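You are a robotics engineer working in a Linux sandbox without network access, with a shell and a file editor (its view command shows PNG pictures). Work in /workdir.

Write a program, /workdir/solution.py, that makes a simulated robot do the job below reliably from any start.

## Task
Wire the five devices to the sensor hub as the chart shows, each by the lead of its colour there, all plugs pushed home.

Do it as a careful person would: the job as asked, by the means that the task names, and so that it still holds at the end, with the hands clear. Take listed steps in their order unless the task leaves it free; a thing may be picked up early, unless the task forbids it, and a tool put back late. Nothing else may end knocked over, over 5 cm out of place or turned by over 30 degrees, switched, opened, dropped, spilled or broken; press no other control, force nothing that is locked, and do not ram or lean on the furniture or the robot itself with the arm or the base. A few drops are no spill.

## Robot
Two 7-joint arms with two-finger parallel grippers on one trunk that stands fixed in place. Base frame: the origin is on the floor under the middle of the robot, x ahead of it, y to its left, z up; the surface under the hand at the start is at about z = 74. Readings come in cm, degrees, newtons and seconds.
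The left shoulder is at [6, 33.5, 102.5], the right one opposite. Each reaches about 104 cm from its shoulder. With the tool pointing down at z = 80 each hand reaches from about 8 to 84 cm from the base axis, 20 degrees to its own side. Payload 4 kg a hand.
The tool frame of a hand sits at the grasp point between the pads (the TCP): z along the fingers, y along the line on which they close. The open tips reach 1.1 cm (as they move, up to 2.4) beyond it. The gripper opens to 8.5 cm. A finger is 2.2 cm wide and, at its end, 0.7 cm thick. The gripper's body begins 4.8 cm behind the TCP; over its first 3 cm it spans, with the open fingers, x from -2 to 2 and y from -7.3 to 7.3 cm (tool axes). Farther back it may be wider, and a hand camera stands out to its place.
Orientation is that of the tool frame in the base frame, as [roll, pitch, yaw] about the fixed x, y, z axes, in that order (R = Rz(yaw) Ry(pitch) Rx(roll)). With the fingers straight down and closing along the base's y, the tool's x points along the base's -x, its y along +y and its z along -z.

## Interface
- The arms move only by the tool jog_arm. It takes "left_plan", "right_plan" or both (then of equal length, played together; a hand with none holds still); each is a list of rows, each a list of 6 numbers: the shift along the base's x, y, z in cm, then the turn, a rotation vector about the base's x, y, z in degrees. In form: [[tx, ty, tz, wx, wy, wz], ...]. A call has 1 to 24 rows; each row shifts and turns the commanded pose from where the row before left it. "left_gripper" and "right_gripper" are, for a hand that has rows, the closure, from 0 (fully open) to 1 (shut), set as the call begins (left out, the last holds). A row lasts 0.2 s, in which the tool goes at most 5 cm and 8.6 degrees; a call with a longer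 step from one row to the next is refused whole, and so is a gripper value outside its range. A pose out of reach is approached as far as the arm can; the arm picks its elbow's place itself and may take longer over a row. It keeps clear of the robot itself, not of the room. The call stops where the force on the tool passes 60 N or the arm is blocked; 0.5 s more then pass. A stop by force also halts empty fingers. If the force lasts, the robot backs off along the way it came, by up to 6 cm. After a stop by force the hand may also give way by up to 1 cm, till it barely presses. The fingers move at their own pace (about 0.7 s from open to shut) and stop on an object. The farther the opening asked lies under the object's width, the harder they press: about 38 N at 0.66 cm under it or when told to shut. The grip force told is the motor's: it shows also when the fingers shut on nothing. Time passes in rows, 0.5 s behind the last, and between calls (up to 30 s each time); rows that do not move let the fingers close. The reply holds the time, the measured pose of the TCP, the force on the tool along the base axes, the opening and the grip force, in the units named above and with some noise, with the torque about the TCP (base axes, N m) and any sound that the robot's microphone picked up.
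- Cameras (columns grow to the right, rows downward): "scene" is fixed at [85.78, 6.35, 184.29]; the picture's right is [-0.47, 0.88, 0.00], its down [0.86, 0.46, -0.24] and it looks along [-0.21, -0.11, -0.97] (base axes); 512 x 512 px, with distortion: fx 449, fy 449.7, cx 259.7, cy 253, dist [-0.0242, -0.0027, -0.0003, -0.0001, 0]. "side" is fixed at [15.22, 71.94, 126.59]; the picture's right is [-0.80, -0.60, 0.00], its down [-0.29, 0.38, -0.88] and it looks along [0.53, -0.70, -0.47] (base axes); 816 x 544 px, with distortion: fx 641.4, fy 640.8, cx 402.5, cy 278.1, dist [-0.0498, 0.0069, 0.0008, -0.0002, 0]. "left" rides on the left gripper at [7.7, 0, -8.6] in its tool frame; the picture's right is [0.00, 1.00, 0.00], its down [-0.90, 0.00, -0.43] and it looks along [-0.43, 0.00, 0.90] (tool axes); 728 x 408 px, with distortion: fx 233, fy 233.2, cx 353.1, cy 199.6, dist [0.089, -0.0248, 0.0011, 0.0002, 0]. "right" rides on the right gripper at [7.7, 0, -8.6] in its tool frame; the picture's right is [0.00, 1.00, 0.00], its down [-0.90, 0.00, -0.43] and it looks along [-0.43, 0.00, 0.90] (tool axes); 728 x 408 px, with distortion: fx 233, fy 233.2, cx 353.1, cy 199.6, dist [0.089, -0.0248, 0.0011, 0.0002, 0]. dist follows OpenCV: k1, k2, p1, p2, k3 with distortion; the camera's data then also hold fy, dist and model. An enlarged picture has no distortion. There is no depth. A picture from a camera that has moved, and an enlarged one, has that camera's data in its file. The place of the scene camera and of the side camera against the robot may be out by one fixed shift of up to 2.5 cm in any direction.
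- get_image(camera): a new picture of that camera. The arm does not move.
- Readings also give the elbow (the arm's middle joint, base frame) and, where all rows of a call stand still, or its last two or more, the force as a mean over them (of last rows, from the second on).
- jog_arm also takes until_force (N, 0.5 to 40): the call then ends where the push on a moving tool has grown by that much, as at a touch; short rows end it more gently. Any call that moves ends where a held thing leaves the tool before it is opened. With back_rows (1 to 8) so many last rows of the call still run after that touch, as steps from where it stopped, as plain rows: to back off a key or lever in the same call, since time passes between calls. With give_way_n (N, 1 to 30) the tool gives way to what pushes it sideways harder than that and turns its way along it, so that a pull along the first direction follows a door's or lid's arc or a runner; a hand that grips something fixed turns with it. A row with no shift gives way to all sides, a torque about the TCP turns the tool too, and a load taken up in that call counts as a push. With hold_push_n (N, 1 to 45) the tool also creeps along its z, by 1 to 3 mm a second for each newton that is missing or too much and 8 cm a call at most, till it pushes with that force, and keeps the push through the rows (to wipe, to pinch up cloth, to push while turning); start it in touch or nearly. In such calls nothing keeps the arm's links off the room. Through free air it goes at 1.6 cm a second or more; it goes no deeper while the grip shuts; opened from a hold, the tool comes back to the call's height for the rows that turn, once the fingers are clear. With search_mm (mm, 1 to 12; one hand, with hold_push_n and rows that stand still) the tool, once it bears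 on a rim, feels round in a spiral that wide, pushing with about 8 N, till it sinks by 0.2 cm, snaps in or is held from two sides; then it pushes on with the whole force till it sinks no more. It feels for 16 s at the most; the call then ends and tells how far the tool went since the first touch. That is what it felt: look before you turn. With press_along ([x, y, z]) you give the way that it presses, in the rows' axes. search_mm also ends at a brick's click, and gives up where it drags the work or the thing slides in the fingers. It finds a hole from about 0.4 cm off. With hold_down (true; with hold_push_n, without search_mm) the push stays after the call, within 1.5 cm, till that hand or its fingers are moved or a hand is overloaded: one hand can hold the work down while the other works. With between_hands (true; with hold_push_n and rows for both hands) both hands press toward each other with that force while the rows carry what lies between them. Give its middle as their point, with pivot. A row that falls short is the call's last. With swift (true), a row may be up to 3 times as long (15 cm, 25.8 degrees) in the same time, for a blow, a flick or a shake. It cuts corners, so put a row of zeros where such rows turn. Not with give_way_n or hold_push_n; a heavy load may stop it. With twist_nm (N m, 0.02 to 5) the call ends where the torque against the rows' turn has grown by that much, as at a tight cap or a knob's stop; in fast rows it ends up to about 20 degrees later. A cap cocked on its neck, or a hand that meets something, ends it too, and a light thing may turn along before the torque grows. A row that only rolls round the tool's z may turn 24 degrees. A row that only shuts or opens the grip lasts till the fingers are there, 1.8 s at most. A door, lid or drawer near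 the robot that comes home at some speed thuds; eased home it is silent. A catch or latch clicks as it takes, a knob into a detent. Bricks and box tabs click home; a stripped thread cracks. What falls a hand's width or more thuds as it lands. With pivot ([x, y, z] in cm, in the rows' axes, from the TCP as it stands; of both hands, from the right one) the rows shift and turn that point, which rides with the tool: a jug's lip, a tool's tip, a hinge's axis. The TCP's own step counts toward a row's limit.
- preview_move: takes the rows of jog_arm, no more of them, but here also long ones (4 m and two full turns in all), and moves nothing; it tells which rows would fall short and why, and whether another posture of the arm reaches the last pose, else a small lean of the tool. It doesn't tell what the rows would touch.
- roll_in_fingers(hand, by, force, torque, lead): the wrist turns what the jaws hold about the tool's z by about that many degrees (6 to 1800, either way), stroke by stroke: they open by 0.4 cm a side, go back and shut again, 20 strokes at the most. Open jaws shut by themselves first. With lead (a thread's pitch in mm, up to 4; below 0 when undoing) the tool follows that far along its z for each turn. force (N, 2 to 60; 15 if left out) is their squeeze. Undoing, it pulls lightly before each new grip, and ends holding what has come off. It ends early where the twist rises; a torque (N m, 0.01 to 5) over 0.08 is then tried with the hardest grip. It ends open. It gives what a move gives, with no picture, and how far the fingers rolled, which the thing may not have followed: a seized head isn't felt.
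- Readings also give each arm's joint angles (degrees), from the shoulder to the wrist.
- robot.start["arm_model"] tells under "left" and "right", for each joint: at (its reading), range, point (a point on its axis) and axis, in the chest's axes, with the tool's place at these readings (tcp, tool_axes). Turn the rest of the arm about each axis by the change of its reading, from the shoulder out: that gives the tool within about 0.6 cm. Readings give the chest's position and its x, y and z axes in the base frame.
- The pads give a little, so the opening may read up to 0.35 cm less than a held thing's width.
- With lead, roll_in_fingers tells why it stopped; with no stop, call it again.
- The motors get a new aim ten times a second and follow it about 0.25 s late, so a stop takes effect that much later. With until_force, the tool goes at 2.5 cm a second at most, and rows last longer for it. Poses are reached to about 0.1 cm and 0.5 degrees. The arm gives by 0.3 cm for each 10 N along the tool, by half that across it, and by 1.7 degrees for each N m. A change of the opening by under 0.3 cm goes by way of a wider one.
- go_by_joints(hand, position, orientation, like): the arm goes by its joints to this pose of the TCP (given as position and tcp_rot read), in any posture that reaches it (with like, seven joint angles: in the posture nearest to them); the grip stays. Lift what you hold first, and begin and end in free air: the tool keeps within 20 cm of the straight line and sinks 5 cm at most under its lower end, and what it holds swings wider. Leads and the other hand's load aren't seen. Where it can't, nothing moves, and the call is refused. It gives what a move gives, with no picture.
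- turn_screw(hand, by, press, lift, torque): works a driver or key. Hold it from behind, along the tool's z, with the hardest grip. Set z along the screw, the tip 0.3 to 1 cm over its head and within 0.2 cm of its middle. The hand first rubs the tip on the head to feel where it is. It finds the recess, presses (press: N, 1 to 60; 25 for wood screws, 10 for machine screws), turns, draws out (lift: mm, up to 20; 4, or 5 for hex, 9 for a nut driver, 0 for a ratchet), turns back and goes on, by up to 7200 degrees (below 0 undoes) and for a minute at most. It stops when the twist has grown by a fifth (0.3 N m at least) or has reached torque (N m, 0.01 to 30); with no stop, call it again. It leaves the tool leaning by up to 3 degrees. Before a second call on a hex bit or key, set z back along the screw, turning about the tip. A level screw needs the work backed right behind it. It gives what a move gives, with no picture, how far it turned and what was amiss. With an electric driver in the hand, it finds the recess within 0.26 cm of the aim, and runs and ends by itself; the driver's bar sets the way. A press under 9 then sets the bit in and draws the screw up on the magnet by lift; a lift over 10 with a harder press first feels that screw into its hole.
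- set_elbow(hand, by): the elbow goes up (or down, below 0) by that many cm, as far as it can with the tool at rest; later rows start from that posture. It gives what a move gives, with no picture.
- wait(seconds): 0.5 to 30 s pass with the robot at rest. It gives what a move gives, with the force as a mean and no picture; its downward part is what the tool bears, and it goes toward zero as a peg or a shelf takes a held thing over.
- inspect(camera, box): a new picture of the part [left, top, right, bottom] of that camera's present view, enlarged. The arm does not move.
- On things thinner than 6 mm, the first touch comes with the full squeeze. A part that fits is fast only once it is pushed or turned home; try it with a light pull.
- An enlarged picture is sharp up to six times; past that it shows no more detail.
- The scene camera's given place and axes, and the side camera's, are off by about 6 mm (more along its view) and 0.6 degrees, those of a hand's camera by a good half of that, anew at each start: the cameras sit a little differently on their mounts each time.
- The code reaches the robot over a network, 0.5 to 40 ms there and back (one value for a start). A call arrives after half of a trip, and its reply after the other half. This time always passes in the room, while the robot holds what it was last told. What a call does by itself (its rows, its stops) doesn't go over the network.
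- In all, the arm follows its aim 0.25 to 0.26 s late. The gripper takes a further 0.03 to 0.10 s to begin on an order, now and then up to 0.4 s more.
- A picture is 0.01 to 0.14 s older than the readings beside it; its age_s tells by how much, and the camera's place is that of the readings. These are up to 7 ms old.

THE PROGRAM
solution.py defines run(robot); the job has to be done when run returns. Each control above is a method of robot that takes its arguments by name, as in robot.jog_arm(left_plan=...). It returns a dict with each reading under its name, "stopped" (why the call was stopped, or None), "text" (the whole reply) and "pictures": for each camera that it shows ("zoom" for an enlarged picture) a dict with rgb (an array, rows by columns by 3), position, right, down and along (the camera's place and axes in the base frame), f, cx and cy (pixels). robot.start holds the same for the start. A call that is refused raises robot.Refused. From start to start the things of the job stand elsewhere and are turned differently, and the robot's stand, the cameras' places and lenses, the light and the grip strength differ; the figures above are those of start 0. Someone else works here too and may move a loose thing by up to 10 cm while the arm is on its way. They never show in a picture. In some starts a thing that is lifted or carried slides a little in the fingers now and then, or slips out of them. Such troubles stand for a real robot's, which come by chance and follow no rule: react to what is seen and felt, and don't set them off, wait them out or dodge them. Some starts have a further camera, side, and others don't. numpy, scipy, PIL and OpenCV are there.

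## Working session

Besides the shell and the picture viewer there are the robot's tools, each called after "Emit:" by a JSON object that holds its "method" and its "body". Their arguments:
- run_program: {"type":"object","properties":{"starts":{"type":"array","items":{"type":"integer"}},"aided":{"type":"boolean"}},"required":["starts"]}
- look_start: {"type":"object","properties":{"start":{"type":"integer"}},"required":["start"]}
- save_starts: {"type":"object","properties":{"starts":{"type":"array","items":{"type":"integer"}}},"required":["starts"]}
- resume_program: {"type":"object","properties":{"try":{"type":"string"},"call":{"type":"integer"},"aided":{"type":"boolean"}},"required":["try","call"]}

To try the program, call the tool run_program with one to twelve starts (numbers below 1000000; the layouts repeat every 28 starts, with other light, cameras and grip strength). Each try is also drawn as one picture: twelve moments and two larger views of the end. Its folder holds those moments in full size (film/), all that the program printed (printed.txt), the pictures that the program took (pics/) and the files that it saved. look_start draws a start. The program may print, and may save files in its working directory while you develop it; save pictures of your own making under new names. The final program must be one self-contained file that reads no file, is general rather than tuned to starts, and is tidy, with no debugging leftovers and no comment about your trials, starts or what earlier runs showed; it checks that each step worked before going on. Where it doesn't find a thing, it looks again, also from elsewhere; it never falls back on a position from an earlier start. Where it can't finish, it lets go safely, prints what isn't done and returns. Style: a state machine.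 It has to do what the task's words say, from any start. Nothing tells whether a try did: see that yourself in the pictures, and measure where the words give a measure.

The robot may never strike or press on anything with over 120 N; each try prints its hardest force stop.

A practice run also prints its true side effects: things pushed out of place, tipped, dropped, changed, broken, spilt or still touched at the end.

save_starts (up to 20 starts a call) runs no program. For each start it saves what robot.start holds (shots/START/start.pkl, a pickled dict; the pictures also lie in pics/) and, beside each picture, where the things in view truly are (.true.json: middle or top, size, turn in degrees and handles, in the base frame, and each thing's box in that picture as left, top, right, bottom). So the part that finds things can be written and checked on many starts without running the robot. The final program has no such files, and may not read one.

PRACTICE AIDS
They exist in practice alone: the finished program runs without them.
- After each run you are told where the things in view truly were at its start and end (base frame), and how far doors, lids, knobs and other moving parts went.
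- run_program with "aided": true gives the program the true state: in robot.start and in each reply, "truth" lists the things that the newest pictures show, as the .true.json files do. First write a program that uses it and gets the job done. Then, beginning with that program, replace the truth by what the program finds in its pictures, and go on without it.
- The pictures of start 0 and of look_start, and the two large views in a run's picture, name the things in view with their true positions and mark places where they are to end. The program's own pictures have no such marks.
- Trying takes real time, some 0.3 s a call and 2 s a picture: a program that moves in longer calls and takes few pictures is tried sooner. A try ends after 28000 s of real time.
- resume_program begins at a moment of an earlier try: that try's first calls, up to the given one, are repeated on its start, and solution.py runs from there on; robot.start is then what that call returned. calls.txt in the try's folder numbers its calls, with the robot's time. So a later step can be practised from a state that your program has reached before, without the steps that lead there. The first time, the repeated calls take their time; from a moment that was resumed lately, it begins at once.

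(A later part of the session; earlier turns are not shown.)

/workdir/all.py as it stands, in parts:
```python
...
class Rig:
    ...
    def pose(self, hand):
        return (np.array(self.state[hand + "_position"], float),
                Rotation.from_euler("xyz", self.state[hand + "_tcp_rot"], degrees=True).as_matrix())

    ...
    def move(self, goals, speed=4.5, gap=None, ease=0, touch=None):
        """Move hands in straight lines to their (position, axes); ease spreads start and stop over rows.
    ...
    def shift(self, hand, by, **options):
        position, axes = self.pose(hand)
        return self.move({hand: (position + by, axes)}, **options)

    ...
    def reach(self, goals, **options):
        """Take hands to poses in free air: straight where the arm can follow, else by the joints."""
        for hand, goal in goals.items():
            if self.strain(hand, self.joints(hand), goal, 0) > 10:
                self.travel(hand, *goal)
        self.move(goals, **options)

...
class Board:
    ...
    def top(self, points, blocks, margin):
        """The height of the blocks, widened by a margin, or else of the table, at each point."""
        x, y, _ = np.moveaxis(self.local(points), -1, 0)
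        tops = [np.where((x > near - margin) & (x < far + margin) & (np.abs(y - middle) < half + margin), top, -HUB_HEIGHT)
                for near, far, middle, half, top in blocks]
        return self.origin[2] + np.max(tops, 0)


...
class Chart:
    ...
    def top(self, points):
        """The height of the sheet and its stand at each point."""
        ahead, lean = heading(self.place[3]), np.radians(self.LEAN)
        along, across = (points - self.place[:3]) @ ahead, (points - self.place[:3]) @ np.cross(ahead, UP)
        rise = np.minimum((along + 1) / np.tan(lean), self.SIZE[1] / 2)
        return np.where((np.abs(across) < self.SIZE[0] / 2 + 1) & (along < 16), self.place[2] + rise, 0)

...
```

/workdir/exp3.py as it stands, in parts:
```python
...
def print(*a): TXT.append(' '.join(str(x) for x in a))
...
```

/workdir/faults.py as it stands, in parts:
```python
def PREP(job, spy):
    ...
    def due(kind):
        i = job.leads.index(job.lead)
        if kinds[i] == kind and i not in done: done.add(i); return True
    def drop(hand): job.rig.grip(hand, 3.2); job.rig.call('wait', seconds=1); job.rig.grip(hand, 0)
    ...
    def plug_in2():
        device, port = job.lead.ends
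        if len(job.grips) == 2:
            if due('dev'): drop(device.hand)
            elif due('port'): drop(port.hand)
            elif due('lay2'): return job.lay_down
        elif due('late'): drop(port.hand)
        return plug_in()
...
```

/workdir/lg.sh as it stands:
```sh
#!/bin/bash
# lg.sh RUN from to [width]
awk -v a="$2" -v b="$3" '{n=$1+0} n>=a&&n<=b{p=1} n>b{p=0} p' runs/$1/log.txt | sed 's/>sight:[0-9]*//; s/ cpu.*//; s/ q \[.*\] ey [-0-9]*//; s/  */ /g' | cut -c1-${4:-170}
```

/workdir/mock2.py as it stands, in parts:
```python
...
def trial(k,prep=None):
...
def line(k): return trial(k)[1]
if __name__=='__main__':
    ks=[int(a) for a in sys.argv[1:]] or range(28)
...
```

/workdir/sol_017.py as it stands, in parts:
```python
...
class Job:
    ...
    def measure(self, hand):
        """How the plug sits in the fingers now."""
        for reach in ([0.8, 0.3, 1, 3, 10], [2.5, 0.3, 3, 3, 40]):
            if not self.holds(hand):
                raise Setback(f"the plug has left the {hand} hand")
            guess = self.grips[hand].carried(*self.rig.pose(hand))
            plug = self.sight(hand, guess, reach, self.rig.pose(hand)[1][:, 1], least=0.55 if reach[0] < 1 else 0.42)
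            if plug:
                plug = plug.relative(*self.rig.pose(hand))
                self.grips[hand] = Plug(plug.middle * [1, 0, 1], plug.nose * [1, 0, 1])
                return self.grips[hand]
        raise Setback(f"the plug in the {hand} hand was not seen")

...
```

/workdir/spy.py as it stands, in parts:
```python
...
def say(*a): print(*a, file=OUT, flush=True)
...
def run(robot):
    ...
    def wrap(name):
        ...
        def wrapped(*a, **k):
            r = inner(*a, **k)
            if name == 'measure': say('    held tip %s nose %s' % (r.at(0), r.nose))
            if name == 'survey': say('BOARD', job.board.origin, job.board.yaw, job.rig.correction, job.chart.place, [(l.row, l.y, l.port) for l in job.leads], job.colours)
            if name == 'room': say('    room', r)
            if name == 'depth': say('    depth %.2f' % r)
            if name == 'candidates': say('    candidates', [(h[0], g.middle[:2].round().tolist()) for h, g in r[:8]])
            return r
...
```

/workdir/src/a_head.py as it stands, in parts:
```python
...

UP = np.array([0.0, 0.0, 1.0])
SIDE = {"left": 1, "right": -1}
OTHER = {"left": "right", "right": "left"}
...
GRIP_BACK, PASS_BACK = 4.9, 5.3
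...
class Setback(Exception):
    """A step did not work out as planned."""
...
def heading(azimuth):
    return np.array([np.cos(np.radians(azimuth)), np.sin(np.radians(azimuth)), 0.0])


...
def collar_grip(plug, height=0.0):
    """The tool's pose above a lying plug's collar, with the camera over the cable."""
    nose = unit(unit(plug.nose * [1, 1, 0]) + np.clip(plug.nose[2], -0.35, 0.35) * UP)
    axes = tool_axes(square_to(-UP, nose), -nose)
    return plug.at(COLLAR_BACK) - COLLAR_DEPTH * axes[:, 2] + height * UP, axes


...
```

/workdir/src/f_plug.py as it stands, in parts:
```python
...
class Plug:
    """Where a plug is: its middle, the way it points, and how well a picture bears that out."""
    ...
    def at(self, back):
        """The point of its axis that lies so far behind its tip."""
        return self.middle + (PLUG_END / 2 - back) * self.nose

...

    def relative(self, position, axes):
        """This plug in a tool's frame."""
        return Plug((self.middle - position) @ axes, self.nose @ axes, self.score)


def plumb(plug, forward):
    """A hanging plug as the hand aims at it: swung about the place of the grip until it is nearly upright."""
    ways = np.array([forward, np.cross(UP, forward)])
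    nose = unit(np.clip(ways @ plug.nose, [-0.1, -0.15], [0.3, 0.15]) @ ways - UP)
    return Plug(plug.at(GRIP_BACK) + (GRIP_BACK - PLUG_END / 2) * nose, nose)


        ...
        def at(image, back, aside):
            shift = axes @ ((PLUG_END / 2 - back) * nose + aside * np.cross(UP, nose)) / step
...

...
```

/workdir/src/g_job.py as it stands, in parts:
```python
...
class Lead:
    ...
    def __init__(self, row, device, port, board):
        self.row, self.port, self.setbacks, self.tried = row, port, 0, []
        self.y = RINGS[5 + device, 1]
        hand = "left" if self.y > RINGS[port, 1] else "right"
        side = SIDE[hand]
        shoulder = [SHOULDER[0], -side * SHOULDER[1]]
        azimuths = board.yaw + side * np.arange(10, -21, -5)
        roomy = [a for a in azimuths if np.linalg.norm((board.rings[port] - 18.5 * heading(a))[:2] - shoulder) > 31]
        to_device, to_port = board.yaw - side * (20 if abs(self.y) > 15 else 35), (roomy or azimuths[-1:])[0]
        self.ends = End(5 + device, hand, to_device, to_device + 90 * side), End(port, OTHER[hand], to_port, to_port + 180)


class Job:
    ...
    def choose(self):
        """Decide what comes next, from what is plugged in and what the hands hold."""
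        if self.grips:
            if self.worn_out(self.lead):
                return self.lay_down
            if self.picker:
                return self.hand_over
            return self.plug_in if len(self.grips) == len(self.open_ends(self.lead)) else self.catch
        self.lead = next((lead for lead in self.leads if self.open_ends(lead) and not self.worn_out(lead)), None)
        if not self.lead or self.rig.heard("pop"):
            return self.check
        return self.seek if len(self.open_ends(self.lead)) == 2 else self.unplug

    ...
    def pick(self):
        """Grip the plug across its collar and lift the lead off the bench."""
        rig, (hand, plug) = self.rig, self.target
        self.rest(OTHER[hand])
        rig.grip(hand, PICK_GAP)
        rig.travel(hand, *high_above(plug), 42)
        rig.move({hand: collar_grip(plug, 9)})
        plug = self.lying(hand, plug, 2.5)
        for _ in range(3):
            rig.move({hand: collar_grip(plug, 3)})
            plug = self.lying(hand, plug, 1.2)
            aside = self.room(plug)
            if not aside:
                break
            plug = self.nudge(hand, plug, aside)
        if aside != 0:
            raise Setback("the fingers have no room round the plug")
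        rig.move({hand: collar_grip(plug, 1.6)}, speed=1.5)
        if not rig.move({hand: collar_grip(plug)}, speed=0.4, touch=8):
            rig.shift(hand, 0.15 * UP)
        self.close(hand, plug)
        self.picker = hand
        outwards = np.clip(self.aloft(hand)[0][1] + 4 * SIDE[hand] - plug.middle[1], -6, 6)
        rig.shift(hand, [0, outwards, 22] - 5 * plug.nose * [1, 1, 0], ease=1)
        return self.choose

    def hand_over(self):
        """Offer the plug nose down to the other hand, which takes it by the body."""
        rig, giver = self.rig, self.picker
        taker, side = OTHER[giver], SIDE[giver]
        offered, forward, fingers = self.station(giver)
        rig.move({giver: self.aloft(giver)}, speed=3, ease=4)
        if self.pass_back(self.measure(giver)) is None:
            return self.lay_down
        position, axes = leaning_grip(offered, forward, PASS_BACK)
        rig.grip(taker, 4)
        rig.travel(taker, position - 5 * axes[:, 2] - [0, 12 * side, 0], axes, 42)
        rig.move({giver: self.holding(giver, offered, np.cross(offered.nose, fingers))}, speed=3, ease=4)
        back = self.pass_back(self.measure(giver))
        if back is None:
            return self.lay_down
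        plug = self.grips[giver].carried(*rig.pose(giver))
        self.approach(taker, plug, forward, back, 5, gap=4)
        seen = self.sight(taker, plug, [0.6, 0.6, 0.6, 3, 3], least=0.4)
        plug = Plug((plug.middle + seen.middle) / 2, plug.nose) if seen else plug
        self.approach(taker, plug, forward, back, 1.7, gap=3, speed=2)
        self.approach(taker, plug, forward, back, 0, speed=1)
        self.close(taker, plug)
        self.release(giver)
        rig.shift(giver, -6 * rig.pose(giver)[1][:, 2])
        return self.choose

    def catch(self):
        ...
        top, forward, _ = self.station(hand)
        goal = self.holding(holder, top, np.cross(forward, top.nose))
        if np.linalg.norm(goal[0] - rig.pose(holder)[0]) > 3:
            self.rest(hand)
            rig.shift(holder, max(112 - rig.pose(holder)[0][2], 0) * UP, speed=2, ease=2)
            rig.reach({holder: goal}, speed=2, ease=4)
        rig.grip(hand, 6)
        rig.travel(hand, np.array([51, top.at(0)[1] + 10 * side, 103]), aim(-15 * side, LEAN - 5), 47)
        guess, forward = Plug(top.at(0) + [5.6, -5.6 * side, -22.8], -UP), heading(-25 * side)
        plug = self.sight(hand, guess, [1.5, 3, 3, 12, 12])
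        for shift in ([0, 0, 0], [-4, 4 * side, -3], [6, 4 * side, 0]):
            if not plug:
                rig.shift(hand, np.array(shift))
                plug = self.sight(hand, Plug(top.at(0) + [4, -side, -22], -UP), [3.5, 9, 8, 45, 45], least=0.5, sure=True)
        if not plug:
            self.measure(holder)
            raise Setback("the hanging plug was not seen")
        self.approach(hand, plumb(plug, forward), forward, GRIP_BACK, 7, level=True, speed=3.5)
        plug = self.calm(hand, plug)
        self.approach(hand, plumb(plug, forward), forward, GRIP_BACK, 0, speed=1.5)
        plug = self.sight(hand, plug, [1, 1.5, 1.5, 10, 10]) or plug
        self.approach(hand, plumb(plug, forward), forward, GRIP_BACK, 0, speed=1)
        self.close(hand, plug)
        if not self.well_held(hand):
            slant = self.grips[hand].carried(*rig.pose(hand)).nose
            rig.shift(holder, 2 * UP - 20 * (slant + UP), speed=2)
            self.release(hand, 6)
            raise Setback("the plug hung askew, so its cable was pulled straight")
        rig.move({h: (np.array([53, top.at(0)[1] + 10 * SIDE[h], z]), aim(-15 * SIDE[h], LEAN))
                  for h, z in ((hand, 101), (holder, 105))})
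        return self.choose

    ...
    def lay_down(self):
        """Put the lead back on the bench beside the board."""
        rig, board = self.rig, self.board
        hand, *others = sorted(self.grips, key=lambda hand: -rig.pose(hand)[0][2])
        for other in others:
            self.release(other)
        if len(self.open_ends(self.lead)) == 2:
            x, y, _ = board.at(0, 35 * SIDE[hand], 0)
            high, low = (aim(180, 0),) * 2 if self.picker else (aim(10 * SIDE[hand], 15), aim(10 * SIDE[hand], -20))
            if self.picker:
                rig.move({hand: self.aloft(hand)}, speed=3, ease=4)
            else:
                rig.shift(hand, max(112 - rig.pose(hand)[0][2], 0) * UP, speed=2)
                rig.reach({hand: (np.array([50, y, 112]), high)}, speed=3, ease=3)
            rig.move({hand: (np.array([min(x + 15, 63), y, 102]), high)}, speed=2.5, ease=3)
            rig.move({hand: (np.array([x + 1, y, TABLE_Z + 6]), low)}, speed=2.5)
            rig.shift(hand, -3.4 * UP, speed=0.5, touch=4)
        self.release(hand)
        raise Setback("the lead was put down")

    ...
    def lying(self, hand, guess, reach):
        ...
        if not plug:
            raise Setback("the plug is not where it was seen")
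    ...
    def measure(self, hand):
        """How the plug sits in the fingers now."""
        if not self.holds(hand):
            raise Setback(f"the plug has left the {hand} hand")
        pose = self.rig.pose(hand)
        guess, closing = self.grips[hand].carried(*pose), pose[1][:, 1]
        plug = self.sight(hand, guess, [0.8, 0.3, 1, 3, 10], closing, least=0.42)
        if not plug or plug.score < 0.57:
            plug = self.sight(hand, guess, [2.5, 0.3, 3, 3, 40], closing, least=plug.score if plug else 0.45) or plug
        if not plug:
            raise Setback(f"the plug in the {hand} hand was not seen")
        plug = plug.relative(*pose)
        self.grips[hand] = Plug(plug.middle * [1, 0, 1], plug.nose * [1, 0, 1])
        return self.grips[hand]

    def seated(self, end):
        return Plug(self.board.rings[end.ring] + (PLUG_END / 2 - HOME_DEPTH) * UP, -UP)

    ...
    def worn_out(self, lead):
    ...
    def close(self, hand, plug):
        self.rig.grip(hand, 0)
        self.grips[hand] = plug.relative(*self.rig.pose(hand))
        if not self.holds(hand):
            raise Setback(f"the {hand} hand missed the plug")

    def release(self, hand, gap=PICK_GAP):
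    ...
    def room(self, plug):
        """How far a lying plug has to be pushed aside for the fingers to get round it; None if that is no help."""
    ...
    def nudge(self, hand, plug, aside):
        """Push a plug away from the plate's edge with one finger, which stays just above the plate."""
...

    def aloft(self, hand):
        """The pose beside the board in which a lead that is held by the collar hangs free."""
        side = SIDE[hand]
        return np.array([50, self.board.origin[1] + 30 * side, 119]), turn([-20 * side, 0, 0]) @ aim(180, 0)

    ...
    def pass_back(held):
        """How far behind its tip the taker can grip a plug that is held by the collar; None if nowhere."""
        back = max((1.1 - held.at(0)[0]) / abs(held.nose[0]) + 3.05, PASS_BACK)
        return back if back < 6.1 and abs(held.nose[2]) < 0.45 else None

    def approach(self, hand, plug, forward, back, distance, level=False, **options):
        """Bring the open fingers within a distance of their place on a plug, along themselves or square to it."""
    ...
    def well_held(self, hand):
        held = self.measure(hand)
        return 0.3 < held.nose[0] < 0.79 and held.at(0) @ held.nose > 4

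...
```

View /workdir/v/a.png

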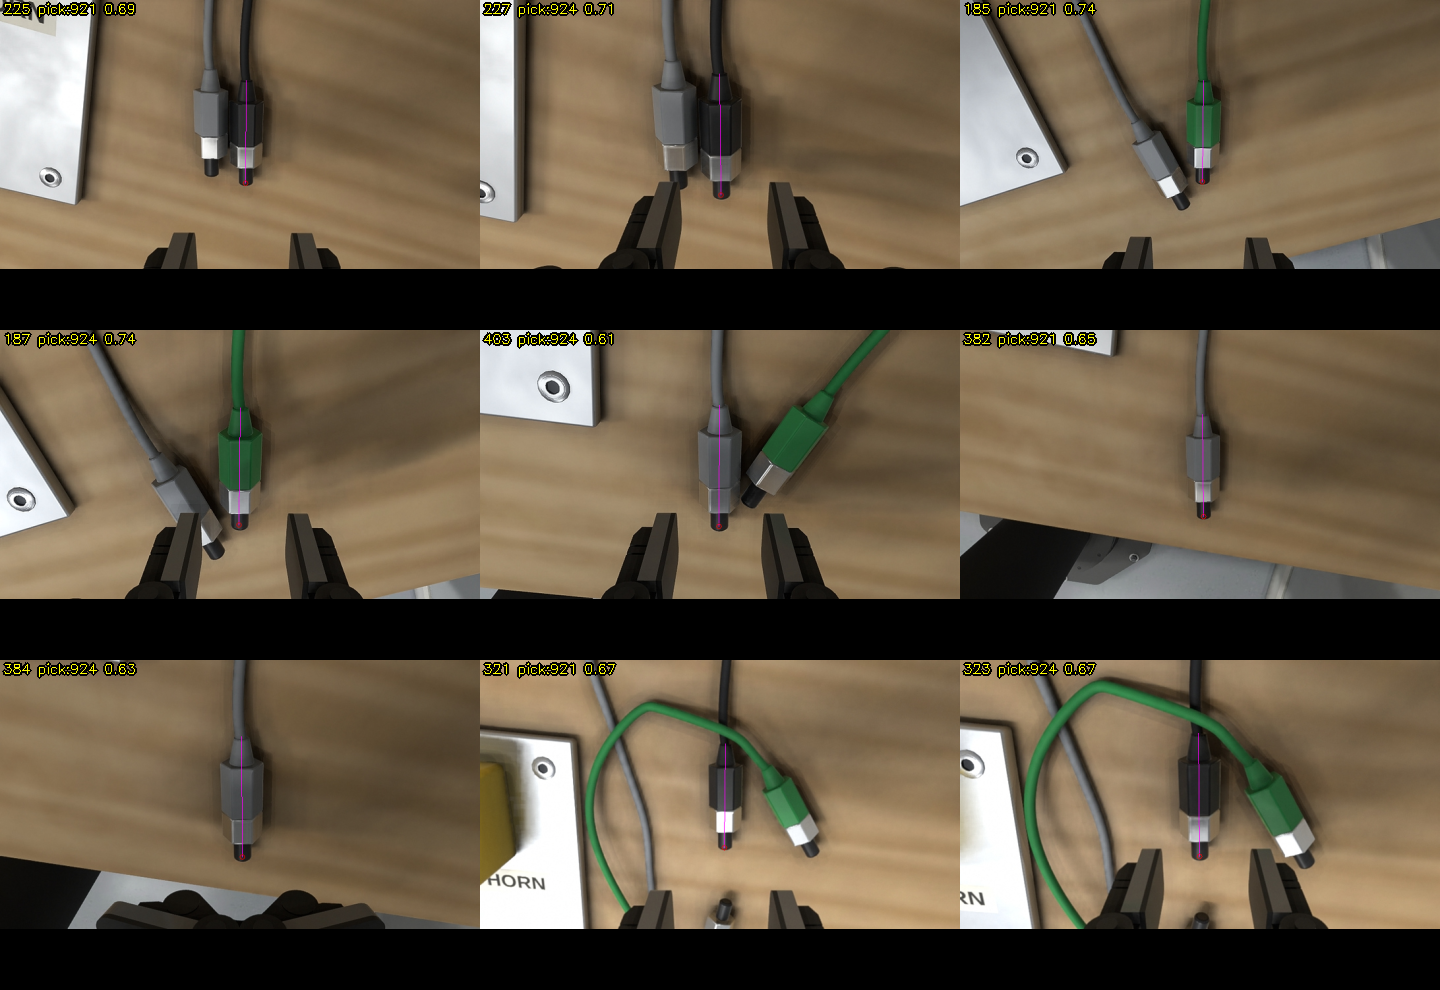

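```bash
cd /workdir && ./lg.sh 025_start17 276 306 150 | grep -v 'calm'; grep -h 'pick:[0-9]* .*stopped in' runs/01[789]_*/log.txt | grep -v 'held thing' | cut -c1-80; ./lg.sh 025_start23 172 200 190 | grep -v 'calm'
```

```text
278 jog 428.7 catch:989>approach:1267 L [50.17, 4.18, 99.5] op 6.00 F [0, -1, 1] 
 279 fit catch:990 l black score 0.71 col black at [50.5 4.96 97.63] nose [-0.29 0.52 -0.8 ] moved [0.29 0.02 0.07] err [ 0.2 -0.04 0.03]
280 jog 431.0 catch:991>approach:1267 L [50.38, 4.19, 99.33] op 6.00 F [1, 0, 0] 
281 jog 432.4 catch:992>close:1193 L [50.37, 4.2, 99.33] op 1.49 F [0, 0, 0] 
 282 fit catch:993>well_held:1302 l black score 0.35 col black at [49.63 4.89 98.01] nose [-0.34 0.48 -0.81] moved [-0.87 -0.07 0.39] err [-0.57 0.29 
 283 fit catch:993>well_held:1302 l black score 0.38 col black at [50.16 4.76 97.66] nose [-0.4 0.51 -0.76] moved [-0.33 -0.2 0.03] err [-0.04 0.16 0.
!!! catch: the plug in the left hand was not seen
284 wai 435.8 recover:1088 
285 jog 438.1 plug_in:1007 L [56.12, 13.85, 98.12] op 1.49 F [1, -1, -1] stopped in row 7 (right hand): the held thing left the tool; the commanded po
!!! plug_in: a move was stopped: stopped in row 7 (right hand): the held thing left the tool; the commanded pose is now the measured one
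286 wai 439.1 recover:1088 
287 jog 444.7 recover:1091>release:1201 R [48.08, -3.45, 98.36] op 0.03 F [0, 0, 0] 
288 go_ 448.9 catch:973>rest:1204 R [49.89, -27.54, 102.29] op 0.03 F [0, 0, 1] 
289 jog 449.8 catch:973>rest:1204 R [49.8, -27.43, 102.28] op 0.03 F [0, 0, 1] 
290 jog 452.4 catch:974 L [56.01, 13.78, 112.02] op 1.49 F [0, 0, -1] 
291 jog 455.9 catch:975 L [48.07, 3.87, 122.2] op 1.49 F [0, 0, 0] 
292 jog 461.4 catch:976 R [49.8, -27.44, 102.28] op 0.03 F [1, 0, 0] 
293 go_ 465.0 catch:977 R [50.99, -7.48, 102.97] op 0.03 F [0, 1, 0] 
 294 fit catch:979 r black score 0.13 col black at [51.12 11.29 95.23] nose [ 0.15 -0.14 -0.98] moved [-1.48 3.17 0.03] err [ 3.12 8.49 -25.27]
295 jog 467.2 catch:982 R [50.97, -7.45, 102.98] op 0.03 F [0, 0, 0] 
 296 fit catch:983 r black score 0.31 col black at [58.5 4.27 96.12] nose [-0.2 0.28 -0.94] moved [7.5 0.75 0.12] err [ 10.5 1.47 -24.38]
297 jog 469.7 catch:982 R [46.99, -11.46, 100.06] op 0.03 F [0, 0, -1] 
 298 fit catch:983 r black score 0.34 col black at [56.36 6.6 96.06] nose [ 0.51 0.49 -0.7 ] moved [5.36 3.08 0.06] err [ 8.36 3.8 -24.44]
299 set 472.1 catch:982 R [46.97, -11.46, 100.07] op 0.03 F [0, 0, 0] 
300 jog 473.4 catch:982 R [53.18, -15.51, 99.99] op 0.03 F [0, 0, 0] 
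 301 fit catch:983 r black score 0.36 col black at [57.26 -0.55 97.71] nose [ 0.45 0.53 -0.72] moved [ 6.26 -4.07 1.71] err [ 9.26 -3.35 -22.89]
 302 fit catch:985>measure:1164 l black score 0.34 col black at [ 47.18 3.27 120.85] nose [-0.37 -0.31 -0.88] moved [-0.93 -0.03 0.44] err [-0.82 0.47
 303 fit catch:985>measure:1166 l black score 0.37 col black at [ 50.32 3.38 121.56] nose [-0.87 -0.08 -0.48] moved [2.21 0.08 1.15] err [2.32 0.58 1.
!!! catch: the plug in the left hand was not seen
304 wai 478.2 recover:1088 
305 jog 483.8 recover:1091>release:1201 R [53.21, -15.53, 100.0] op 0.03 F [0, 1, 0] 
306 jog 489.3 catch:976 R [53.21, -15.53, 100.0] op 0.03 F [0, 0, 0] 
174 jog 276.4 catch:989>approach:1267 L [49.3, 8.75, 99.94] op 5.97 F [0, 0, 0] 
 175 fit catch:990 l green score 0.70 col green at [49.11 8.28 98.06] nose [-0.59 0.14 -0.8 ] moved [ 0.44 -0.44 -0.2 ] err [ 0.21 -0.02 -0.14]
176 jog 278.5 catch:991>approach:1267 L [49.74, 8.35, 99.77] op 5.97 F [1, 0, 0] 
177 jog 279.8 catch:992>close:1193 L [49.73, 8.36, 99.77] op 1.48 F [0, -1, 0] 
 178 fit catch:993>well_held:1302 l green score 0.61 col green at [49.47 8.29 98.01] nose [-0.58 0.14 -0.8 ] moved [ 0.37 0.01 -0.05] err [ 0.17 -0.01 0.01]
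 held tip [3.58 0. 2.62] nose [ 0.91 -0. 0.42]
179 jog 283.2 catch:995 R [59.71, 1.05, 120.44] op 1.61 F [-1, 0, 0] 
180 jog 284.3 catch:996>release:1201 L [49.74, 8.36, 99.76] op 6.07 F [-1, 0, 1] 
!!! catch: the plug hung askew, so its cable was pulled straight
181 wai 285.4 recover:1088 
182 jog 287.6 catch:973>rest:1204 L [59.67, 37.52, 102.19] op 6.07 F [0, 0, -1] 
183 jog 288.9 catch:974 R [59.67, 1.03, 120.47] op 1.61 F [1, 0, 0] 
184 jog 291.9 catch:975 R [48.05, 4.43, 122.74] op 1.61 F [0, 0, 0] 
185 jog 292.6 catch:976 L [59.67, 37.48, 102.2] op 6.07 F [-1, 2, 0] 
186 go_ 295.8 catch:977 L [51.0, 16.04, 102.98] op 6.07 F [0, 0, 0] 
 187 fit catch:979 l green score 0.29 col green at [55.05 -1.16 94.33] nose [-0.06 -0.28 -0.96] moved [ 2.45 -1.61 -0.87] err [ 7.95 -9.66 -3.77]
188 jog 297.8 catch:982 L [51.01, 16.03, 102.99] op 6.07 F [0, 0, 0] 
 189 fit catch:983 l green score 0.66 col green at [49.07 8.31 97.99] nose [-0.58 0.17 -0.79] moved [-1.93 3.27 1.99] err [ 0.17 0.01 -0.01]
190 jog 300.6 catch:987>approach:1267 L [43.17, 11.14, 100.41] op 6.07 F [0, 0, -1] 
193 jog 304.6 catch:989>approach:1267 L [48.55, 8.53, 99.66] op 6.07 F [-2, 0, 0] 
 194 fit catch:990 l green score 0.70 col green at [48.18 8.42 97.99] nose [-0.57 0.14 -0.81] moved [ 0.41 0.09 -0.05] err [ 0.38 0.02 -0.11]
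195 jog 306.7 catch:991>approach:1267 L [48.66, 8.46, 99.76] op 6.07 F [1, 1, 0] 
196 jog 307.8 catch:992>close:1193 L [48.66, 8.47, 99.76] op 1.47 F [0, 0, 0] 
 197 fit catch:993>well_held:1302 l green score 0.61 col green at [48.43 8.38 97.95] nose [-0.58 0.16 -0.8 ] moved [ 0.25 -0.04 -0.04] err [ 0.13 -0.02 -0.05]
 held tip [3.59 0. 2.65] nose [ 0.91 -0. 0.41]
198 jog 311.1 catch:995 R [59.59, 1.11, 120.78] op 1.61 F [0, 0, -1] 
199 jog 312.2 catch:996>release:1201 L [48.66, 8.48, 99.76] op 6.04 F [-1, 0, 0] 
!!! catch: the plug hung askew, so its cable was pulled straight
200 wai 313.2 recover:1088 
```

```bash
cd /workdir && python3 - <<'E'
p='/workdir/src/g_job.py'; s=open(p).read()
def rep(a,b):
    global s
    assert s.count(a)==1,(s.count(a),a); s=s.replace(a,b)
def between(a,b,new):
    global s
    i=s.index(a); j=s.index(b,i); s=s[:i]+new+s[j:]
rep('''        if self.grips:
            if self.worn_out(self.lead):''','''        if not all(map(self.holds, self.grips)):
            raise Setback("a plug has left the fingers")
        if self.grips:
            if self.worn_out(self.lead):''')
between("        plug = self.lying(hand, plug, 2.5)\n","    def hand_over(self):",'''        plug = self.lying(hand, plug, 2.5)
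        for attempt in range(4):
            rig.move({hand: collar_grip(plug, 3)})
            plug = self.lying(hand, plug, 2 if attempt else 1.2)
            aside = self.room(plug)
            if aside is None:
                break
            if aside:
                plug = self.nudge(hand, plug, aside)
            elif self.lower(hand, *collar_grip(plug)) > 0.45:
                self.plough(hand, plug)
            else:
                self.close(hand, plug)
                self.picker = hand
                outwards = SIDE[hand] * np.clip(30 - SIDE[hand] * (plug.middle[1] - self.board.origin[1]), 0, 6)
                rig.shift(hand, [0, outwards, 22] - 5 * plug.nose * LEVEL, ease=1)
                return self.choose
        raise Setback("the fingers have no room round the plug")

''')
rep('''        guess, forward = Plug(top.at(0) + [5.6, -5.6 * side, -22.8], -UP), heading(-25 * side)
        plug = self.sight(hand, guess, [1.5, 3, 3, 12, 12])
''','''        plug = self.sight(hand, Plug(top.at(0) + [5.6, -5.6 * side, -22.8], -UP), [1.5, 3, 3, 12, 12])
''')
rep('''        self.approach(hand, plumb(plug, forward), forward, GRIP_BACK, 7, level=True, speed=3.5)
''','''        forward = max((heading(a * side) for a in (-25, -50, 0, -75, 15)), key=lambda way: min(way @ plug.nose, -0.25))
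        self.approach(hand, plumb(plug, forward), forward, GRIP_BACK, 7, level=True, speed=3.5)
''')
between("            slant = self.grips[hand].carried","        rig.move({h: (np.array([53,",'''            self.release(hand, 6)
            raise Setback("the plug was caught askew")
''')
between("        if not plug:\n            raise Setback(f\"the plug in the {hand} hand was not seen\")","    def seated",'''        if plug:
            self.grips[hand] = plug.gripped(*pose)
        return plug and self.grips[hand]

''')
rep('"""How the plug sits in the fingers now."""','"""How the plug sits in the fingers now; None if it is not seen there."""')
rep("self.grips[hand] = plug.relative(*self.rig.pose(hand))","self.grips[hand] = plug.gripped(*self.rig.pose(hand))")
rep("        return 0.3 < held.nose[0] < 0.79 and","        return bool(held) and 0.3 < held.nose[0] < 0.82 and")
rep('''        back = max((1.1 - held.at(0)[0]) / abs(held.nose[0]) + 3.05, PASS_BACK)
        return back if back < 6.1 and abs(held.nose[2]) < 0.45 else None
''','''        if not held or abs(held.nose[2]) > 0.45:
            return None
        back = max((1.1 - held.at(0)[0]) / abs(held.nose[0]) + 3.05, PASS_BACK)
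        return back if back < 6.1 else None
''')
rep('''    def aloft(self, hand):''','''    def lower(self, hand, position, axes):
        """Lower the fingers to a pose just over the bench; gives by how much something keeps them above it."""
        self.rig.move({hand: (position + 1.6 * UP, axes)}, speed=1.5)
        if not self.rig.move({hand: (position, axes)}, speed=0.4, touch=8):
            self.rig.shift(hand, 0.15 * UP)
        return self.rig.pose(hand)[0][2] - position[2]

    def plough(self, hand, plug):
        """Run the open fingers along a plug from its front, which pushes away what lies beside it."""
        (position, axes), ahead = collar_grip(plug), plug.nose * LEVEL
        self.rig.move({hand: collar_grip(plug, 3)})
        self.rig.shift(hand, 4 * ahead)
        self.lower(hand, position + 4 * ahead, axes)
        self.rig.shift(hand, -6.5 * ahead, speed=0.5, touch=12)
        self.rig.shift(hand, 2.5 * UP)

    def aloft(self, hand):''')
rep('''        side = SIDE[hand]
        return np.array([50, self.board.origin[1] + 30 * side, 119]),''','''        side, (x, y, _) = SIDE[hand], self.board.origin
        return np.array([max(x - 2, 50), y + 30 * side, 119]),''')
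rep("rig.reach({hand: (np.array([50, y, 112]), high)}","rig.reach({hand: (np.array([max(x, 50), y, 112]), high)}")
s=s.replace("plug.nose * [1, 1, 0]","plug.nose * LEVEL")
open(p,'w').write(s)
p='/workdir/src/f_plug.py'; s=open(p).read()
between("    def relative(self","\n\ndef plumb",'''    def gripped(self, position, axes):
        """This plug in the frame of a tool whose fingers have shut on it, and so have brought it midway between them."""
        return Plug((self.middle - position) @ axes * [1, 0, 1], self.nose @ axes * [1, 0, 1])
''')
open(p,'w').write(s)
p='/workdir/src/a_head.py'; s=open(p).read()
rep("UP = np.array([0.0, 0.0, 1.0])\n","UP, LEVEL = np.array([0.0, 0.0, 1.0]), np.array([1.0, 1.0, 0.0])\n")
s=s.replace("plug.nose * [1, 1, 0]","plug.nose * LEVEL")
open(p,'w').write(s)
p='/workdir/spy.py'; s=open(p).read()
rep("if name == 'measure': say(","if name == 'measure' and r: say(")
open(p,'w').write(s)
p='/workdir/faults.py'; s=open(p).read()
rep("elif due('port'): drop(port.hand)","elif due('port'): drop(port.hand); raise Setback('fault: dropped')")
open(p,'w').write(s)
E
grep -n 'relative(' src/*.py mkres.py; grep -n '\[1, 1, 0\]' src/*.py; cat mkres.py
cat > mock7.py <<'E'
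from mock2 import *
def job(a):
    k,off,nose=a
    def prep(j,m):
        sight=j.sight; j.SETBACKS_IN_ALL=3
        def s2(hand,guess,reach,*a,**kw):
            if list(reach)==[1.5,3,3,12,12]:
                sd=SIDE[hand]; guess=Plug(guess.middle-[5.6,-5.6*sd,-22.8]+np.array(off)*[1,sd,1],np.array(nose)*[1,sd,1]); return guess
            return sight(hand,guess,reach,*a,**kw)
        j.sight=s2
    return str(a[1:])+' '+re.sub(r'\S+-speed\S+ |nudge\S+ |travelz\S+ |cable\S+ ','',trial(k,prep)[1]).replace('\n',' / ')[:230]
if __name__=='__main__':
    with Pool(2) as p:
        for l in p.imap(job,[(k,o,n) for k in (1,15) for o,n in (((2,3,-19),(-.58,.14,-.8)),((3,3,-20),(-.4,.45,-.8)),((6,2,-23),(.3,.5,-.8)),((5,-5,-22),(-.4,-.1,-.9)))]): print(l,flush=True)
E
python3 mock7.py
```

```text
"""python mkres.py RUN CALL file.py : solution.py = src + spy + restored job state at CALL + file.py (defines GO(job, spy))"""
import sys,base64,zlib,re
from data import *
run,call=sys.argv[1],int(sys.argv[2]); k=int(run.split('start')[1])
S=pickle.load(open('shots/%d/start.pkl'%k,'rb'))
S={a:b for a,b in S.items() if a not in('truth','text')}; S['pictures']={h:dict(S['pictures'][h],rgb=np.zeros_like(S['pictures'][h]['rgb'])) for h in SIDE}
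txt=open('runs/%s/log.txt'%run).read(); i=txt.index('BOARD'); line=txt[i:]; line=line[:line.index('}\n',line.index('[(')) +1]
m=re.match(r'BOARD \[(.*?)\] (\S+) (\{.*?\}) \[(.*?)\] (\[\(.*?\)\]) (\{.*\})',line,re.S); env=dict(array=np.array,np=np)
L=log(run); cor={g['cam']:g['correction'] for g in L if 'correction' in g}
st=dict(start=S,origin=[float(v) for v in m[1].split()],yaw=float(m[2]),correction={**eval(m[3],env),**cor},place=np.array([float(v) for v in m[4].split()]),leads=eval(m[5],env),colours=eval(m[6],env),call=call)
blob=base64.b64encode(zlib.compress(pickle.dumps(st))).decode()
src=''.join(open(f).read() for f in sorted(glob.glob('src/*.py')))+open('spy.py').read()
src=src.replace('spy = Spy(robot); job = Job(spy)','spy = Spy(robot); job = RESTORE(spy)').replace("        job.run()\n    except Exception","        GO(job, spy)\n    except Exception")
src+='''
def RESTORE(spy):
    import base64, zlib
    st = pickle.loads(zlib.decompress(base64.b64decode(%r))); now = spy.start; spy.start = st['start']; job = Job(spy); spy.n = st['call']; rig = job.rig
    rig.state = {**rig.state, **now}; rig.correction = st['correction']; job.board = Board(st['origin'], st['yaw']); rig.wall = job.board.at(0, WALL_Y, 0)[1]
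    job.chart = Chart.__new__(Chart); job.chart.place = st['place']; job.colours = st['colours']
    job.leads = [Lead(row, int(round((20 - y) / 10)), port, job.board) for row, y, port in st['leads']]
    rig.call('wait', seconds=0.5)
    return job
def DONE(job, n):
    job.filled = {e.ring for l in job.leads[:n] for e in l.ends}; job.lead = job.leads[n] if n < 5 else None
def HELD(job, hand, tip, nose):
    nose = unit(nose); job.grips[hand] = Plug(np.array(tip) - PLUG_END / 2 * nose, nose)
def FROM(job, state):
    job.survey = state; job.run()
def SHOT(job, cam, point, margin=5):
    if cam in SIDE: return job.rig.zoom(cam, point, margin)
    v = View(job.rig.call('get_image', camera=cam)['pictures'][cam]); p = v.project(np.array(point)); pad = margin * v.fx / v.depth(np.array(point))
    job.rig.call('inspect', camera=cam, box=[int(a) for a in (*(p - pad), *(p + pad))])
'''%blob+open(sys.argv[3]).read()
open('solution.py','w').write(src)
((2, 3, -19), (-0.58, 0.14, -0.8)) 1 [48. -8.] t 580 elb 3 go 18 wall=1.5(plug_in:1011) arms=12.1(survey:867) llim7=1.8(catch:989) rj6=5.1(plug_in:1018) rlim4=3.5(plug_in:1017) 
((3, 3, -20), (-0.4, 0.45, -0.8)) 1 [48. -8.] t 533 elb 3 go 18 wall=1.4(plug_in:1011) arms=2.3(catch:998) rj6=2.0(plug_in:1018) rlim4=4.1(plug_in:1017) 
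((6, 2, -23), (0.3, 0.5, -0.8)) 1 [48. -8.] t 528 elb 0 go 18 wall=3.1(plug_in:1020) arms=11.8(catch:998) 
((5, -5, -22), (-0.4, -0.1, -0.9)) 1 [48. -8.] t 532 elb 1 go 18 wall=2.1(plug_in:1011) arms=9.9(catch:991) 
((2, 3, -19), (-0.58, 0.14, -0.8)) 15 [53. 12.] t 630 elb 9 go 27 wall=1.5(plug_in:1020) arms=12.1(survey:867) lj6=-0.8(plug_in:1011) 
((3, 3, -20), (-0.4, 0.45, -0.8)) 15 [53. 12.] t 558 elb 8 go 28 wall=2.1(hand_over:953) arms=2.3(catch:998) lj6=-0.7(plug_in:1015) 
((6, 2, -23), (0.3, 0.5, -0.8)) 15 [53. 12.] t 554 elb 8 go 27 wall=2.1(hand_over:953) arms=11.8(catch:998) lj6=-0.7(plug_in:1015) 
((5, -5, -22), (-0.4, -0.1, -0.9)) 15 [53. 12.] t 557 elb 7 go 28 wall=2.1(hand_over:953) arms=9.9(catch:998) lj6=-0.7(plug_in:1015) 
```

```bash
cd /workdir; ls; wc -l src/*.py
```

```text
all.py
ba0.npy
ba0.py
ba1.npy
ba1.py
base.py
bg.pkl
cal012.pkl
col012.pkl
data.py
dev.py
exp1.py
exp2.py
exp3.py
exp4.py
faults.py
find.npy
hubs.npy
kin.py
lg.sh
m1.txt
m2.txt
m3.txt
m4.txt
mkres.py
mkset.py
mock.py
mock2.py
mock3.py
mock4.py
mock5.py
mock6.py
mock7.py
montage.py
pick.txt
pics
r1.py
runs
samples.pkl
shots
sol_017.py
solution.py
spy.py
src
srs.py
start0
t.py
t_bg.py
t_bg2.py
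t_blob.py
t_blob2.py
t_cal.py
t_cand.py
t_chart.py
t_dim.py
t_find.py
t_hang.py
t_hub.py
t_ins.py
t_null.py
t_pick.py
t_plug.py
t_pred.py
t_pres.py
t_rest.py
t_show.py
t_slide.py
t_station.py
t_z.py
v
  107 src/a_head.py
  244 src/b_arm.py
   99 src/c_view.py
   87 src/d_board.py
   87 src/e_chart.py
  166 src/f_plug.py
  540 src/g_job.py
 1330 total
```

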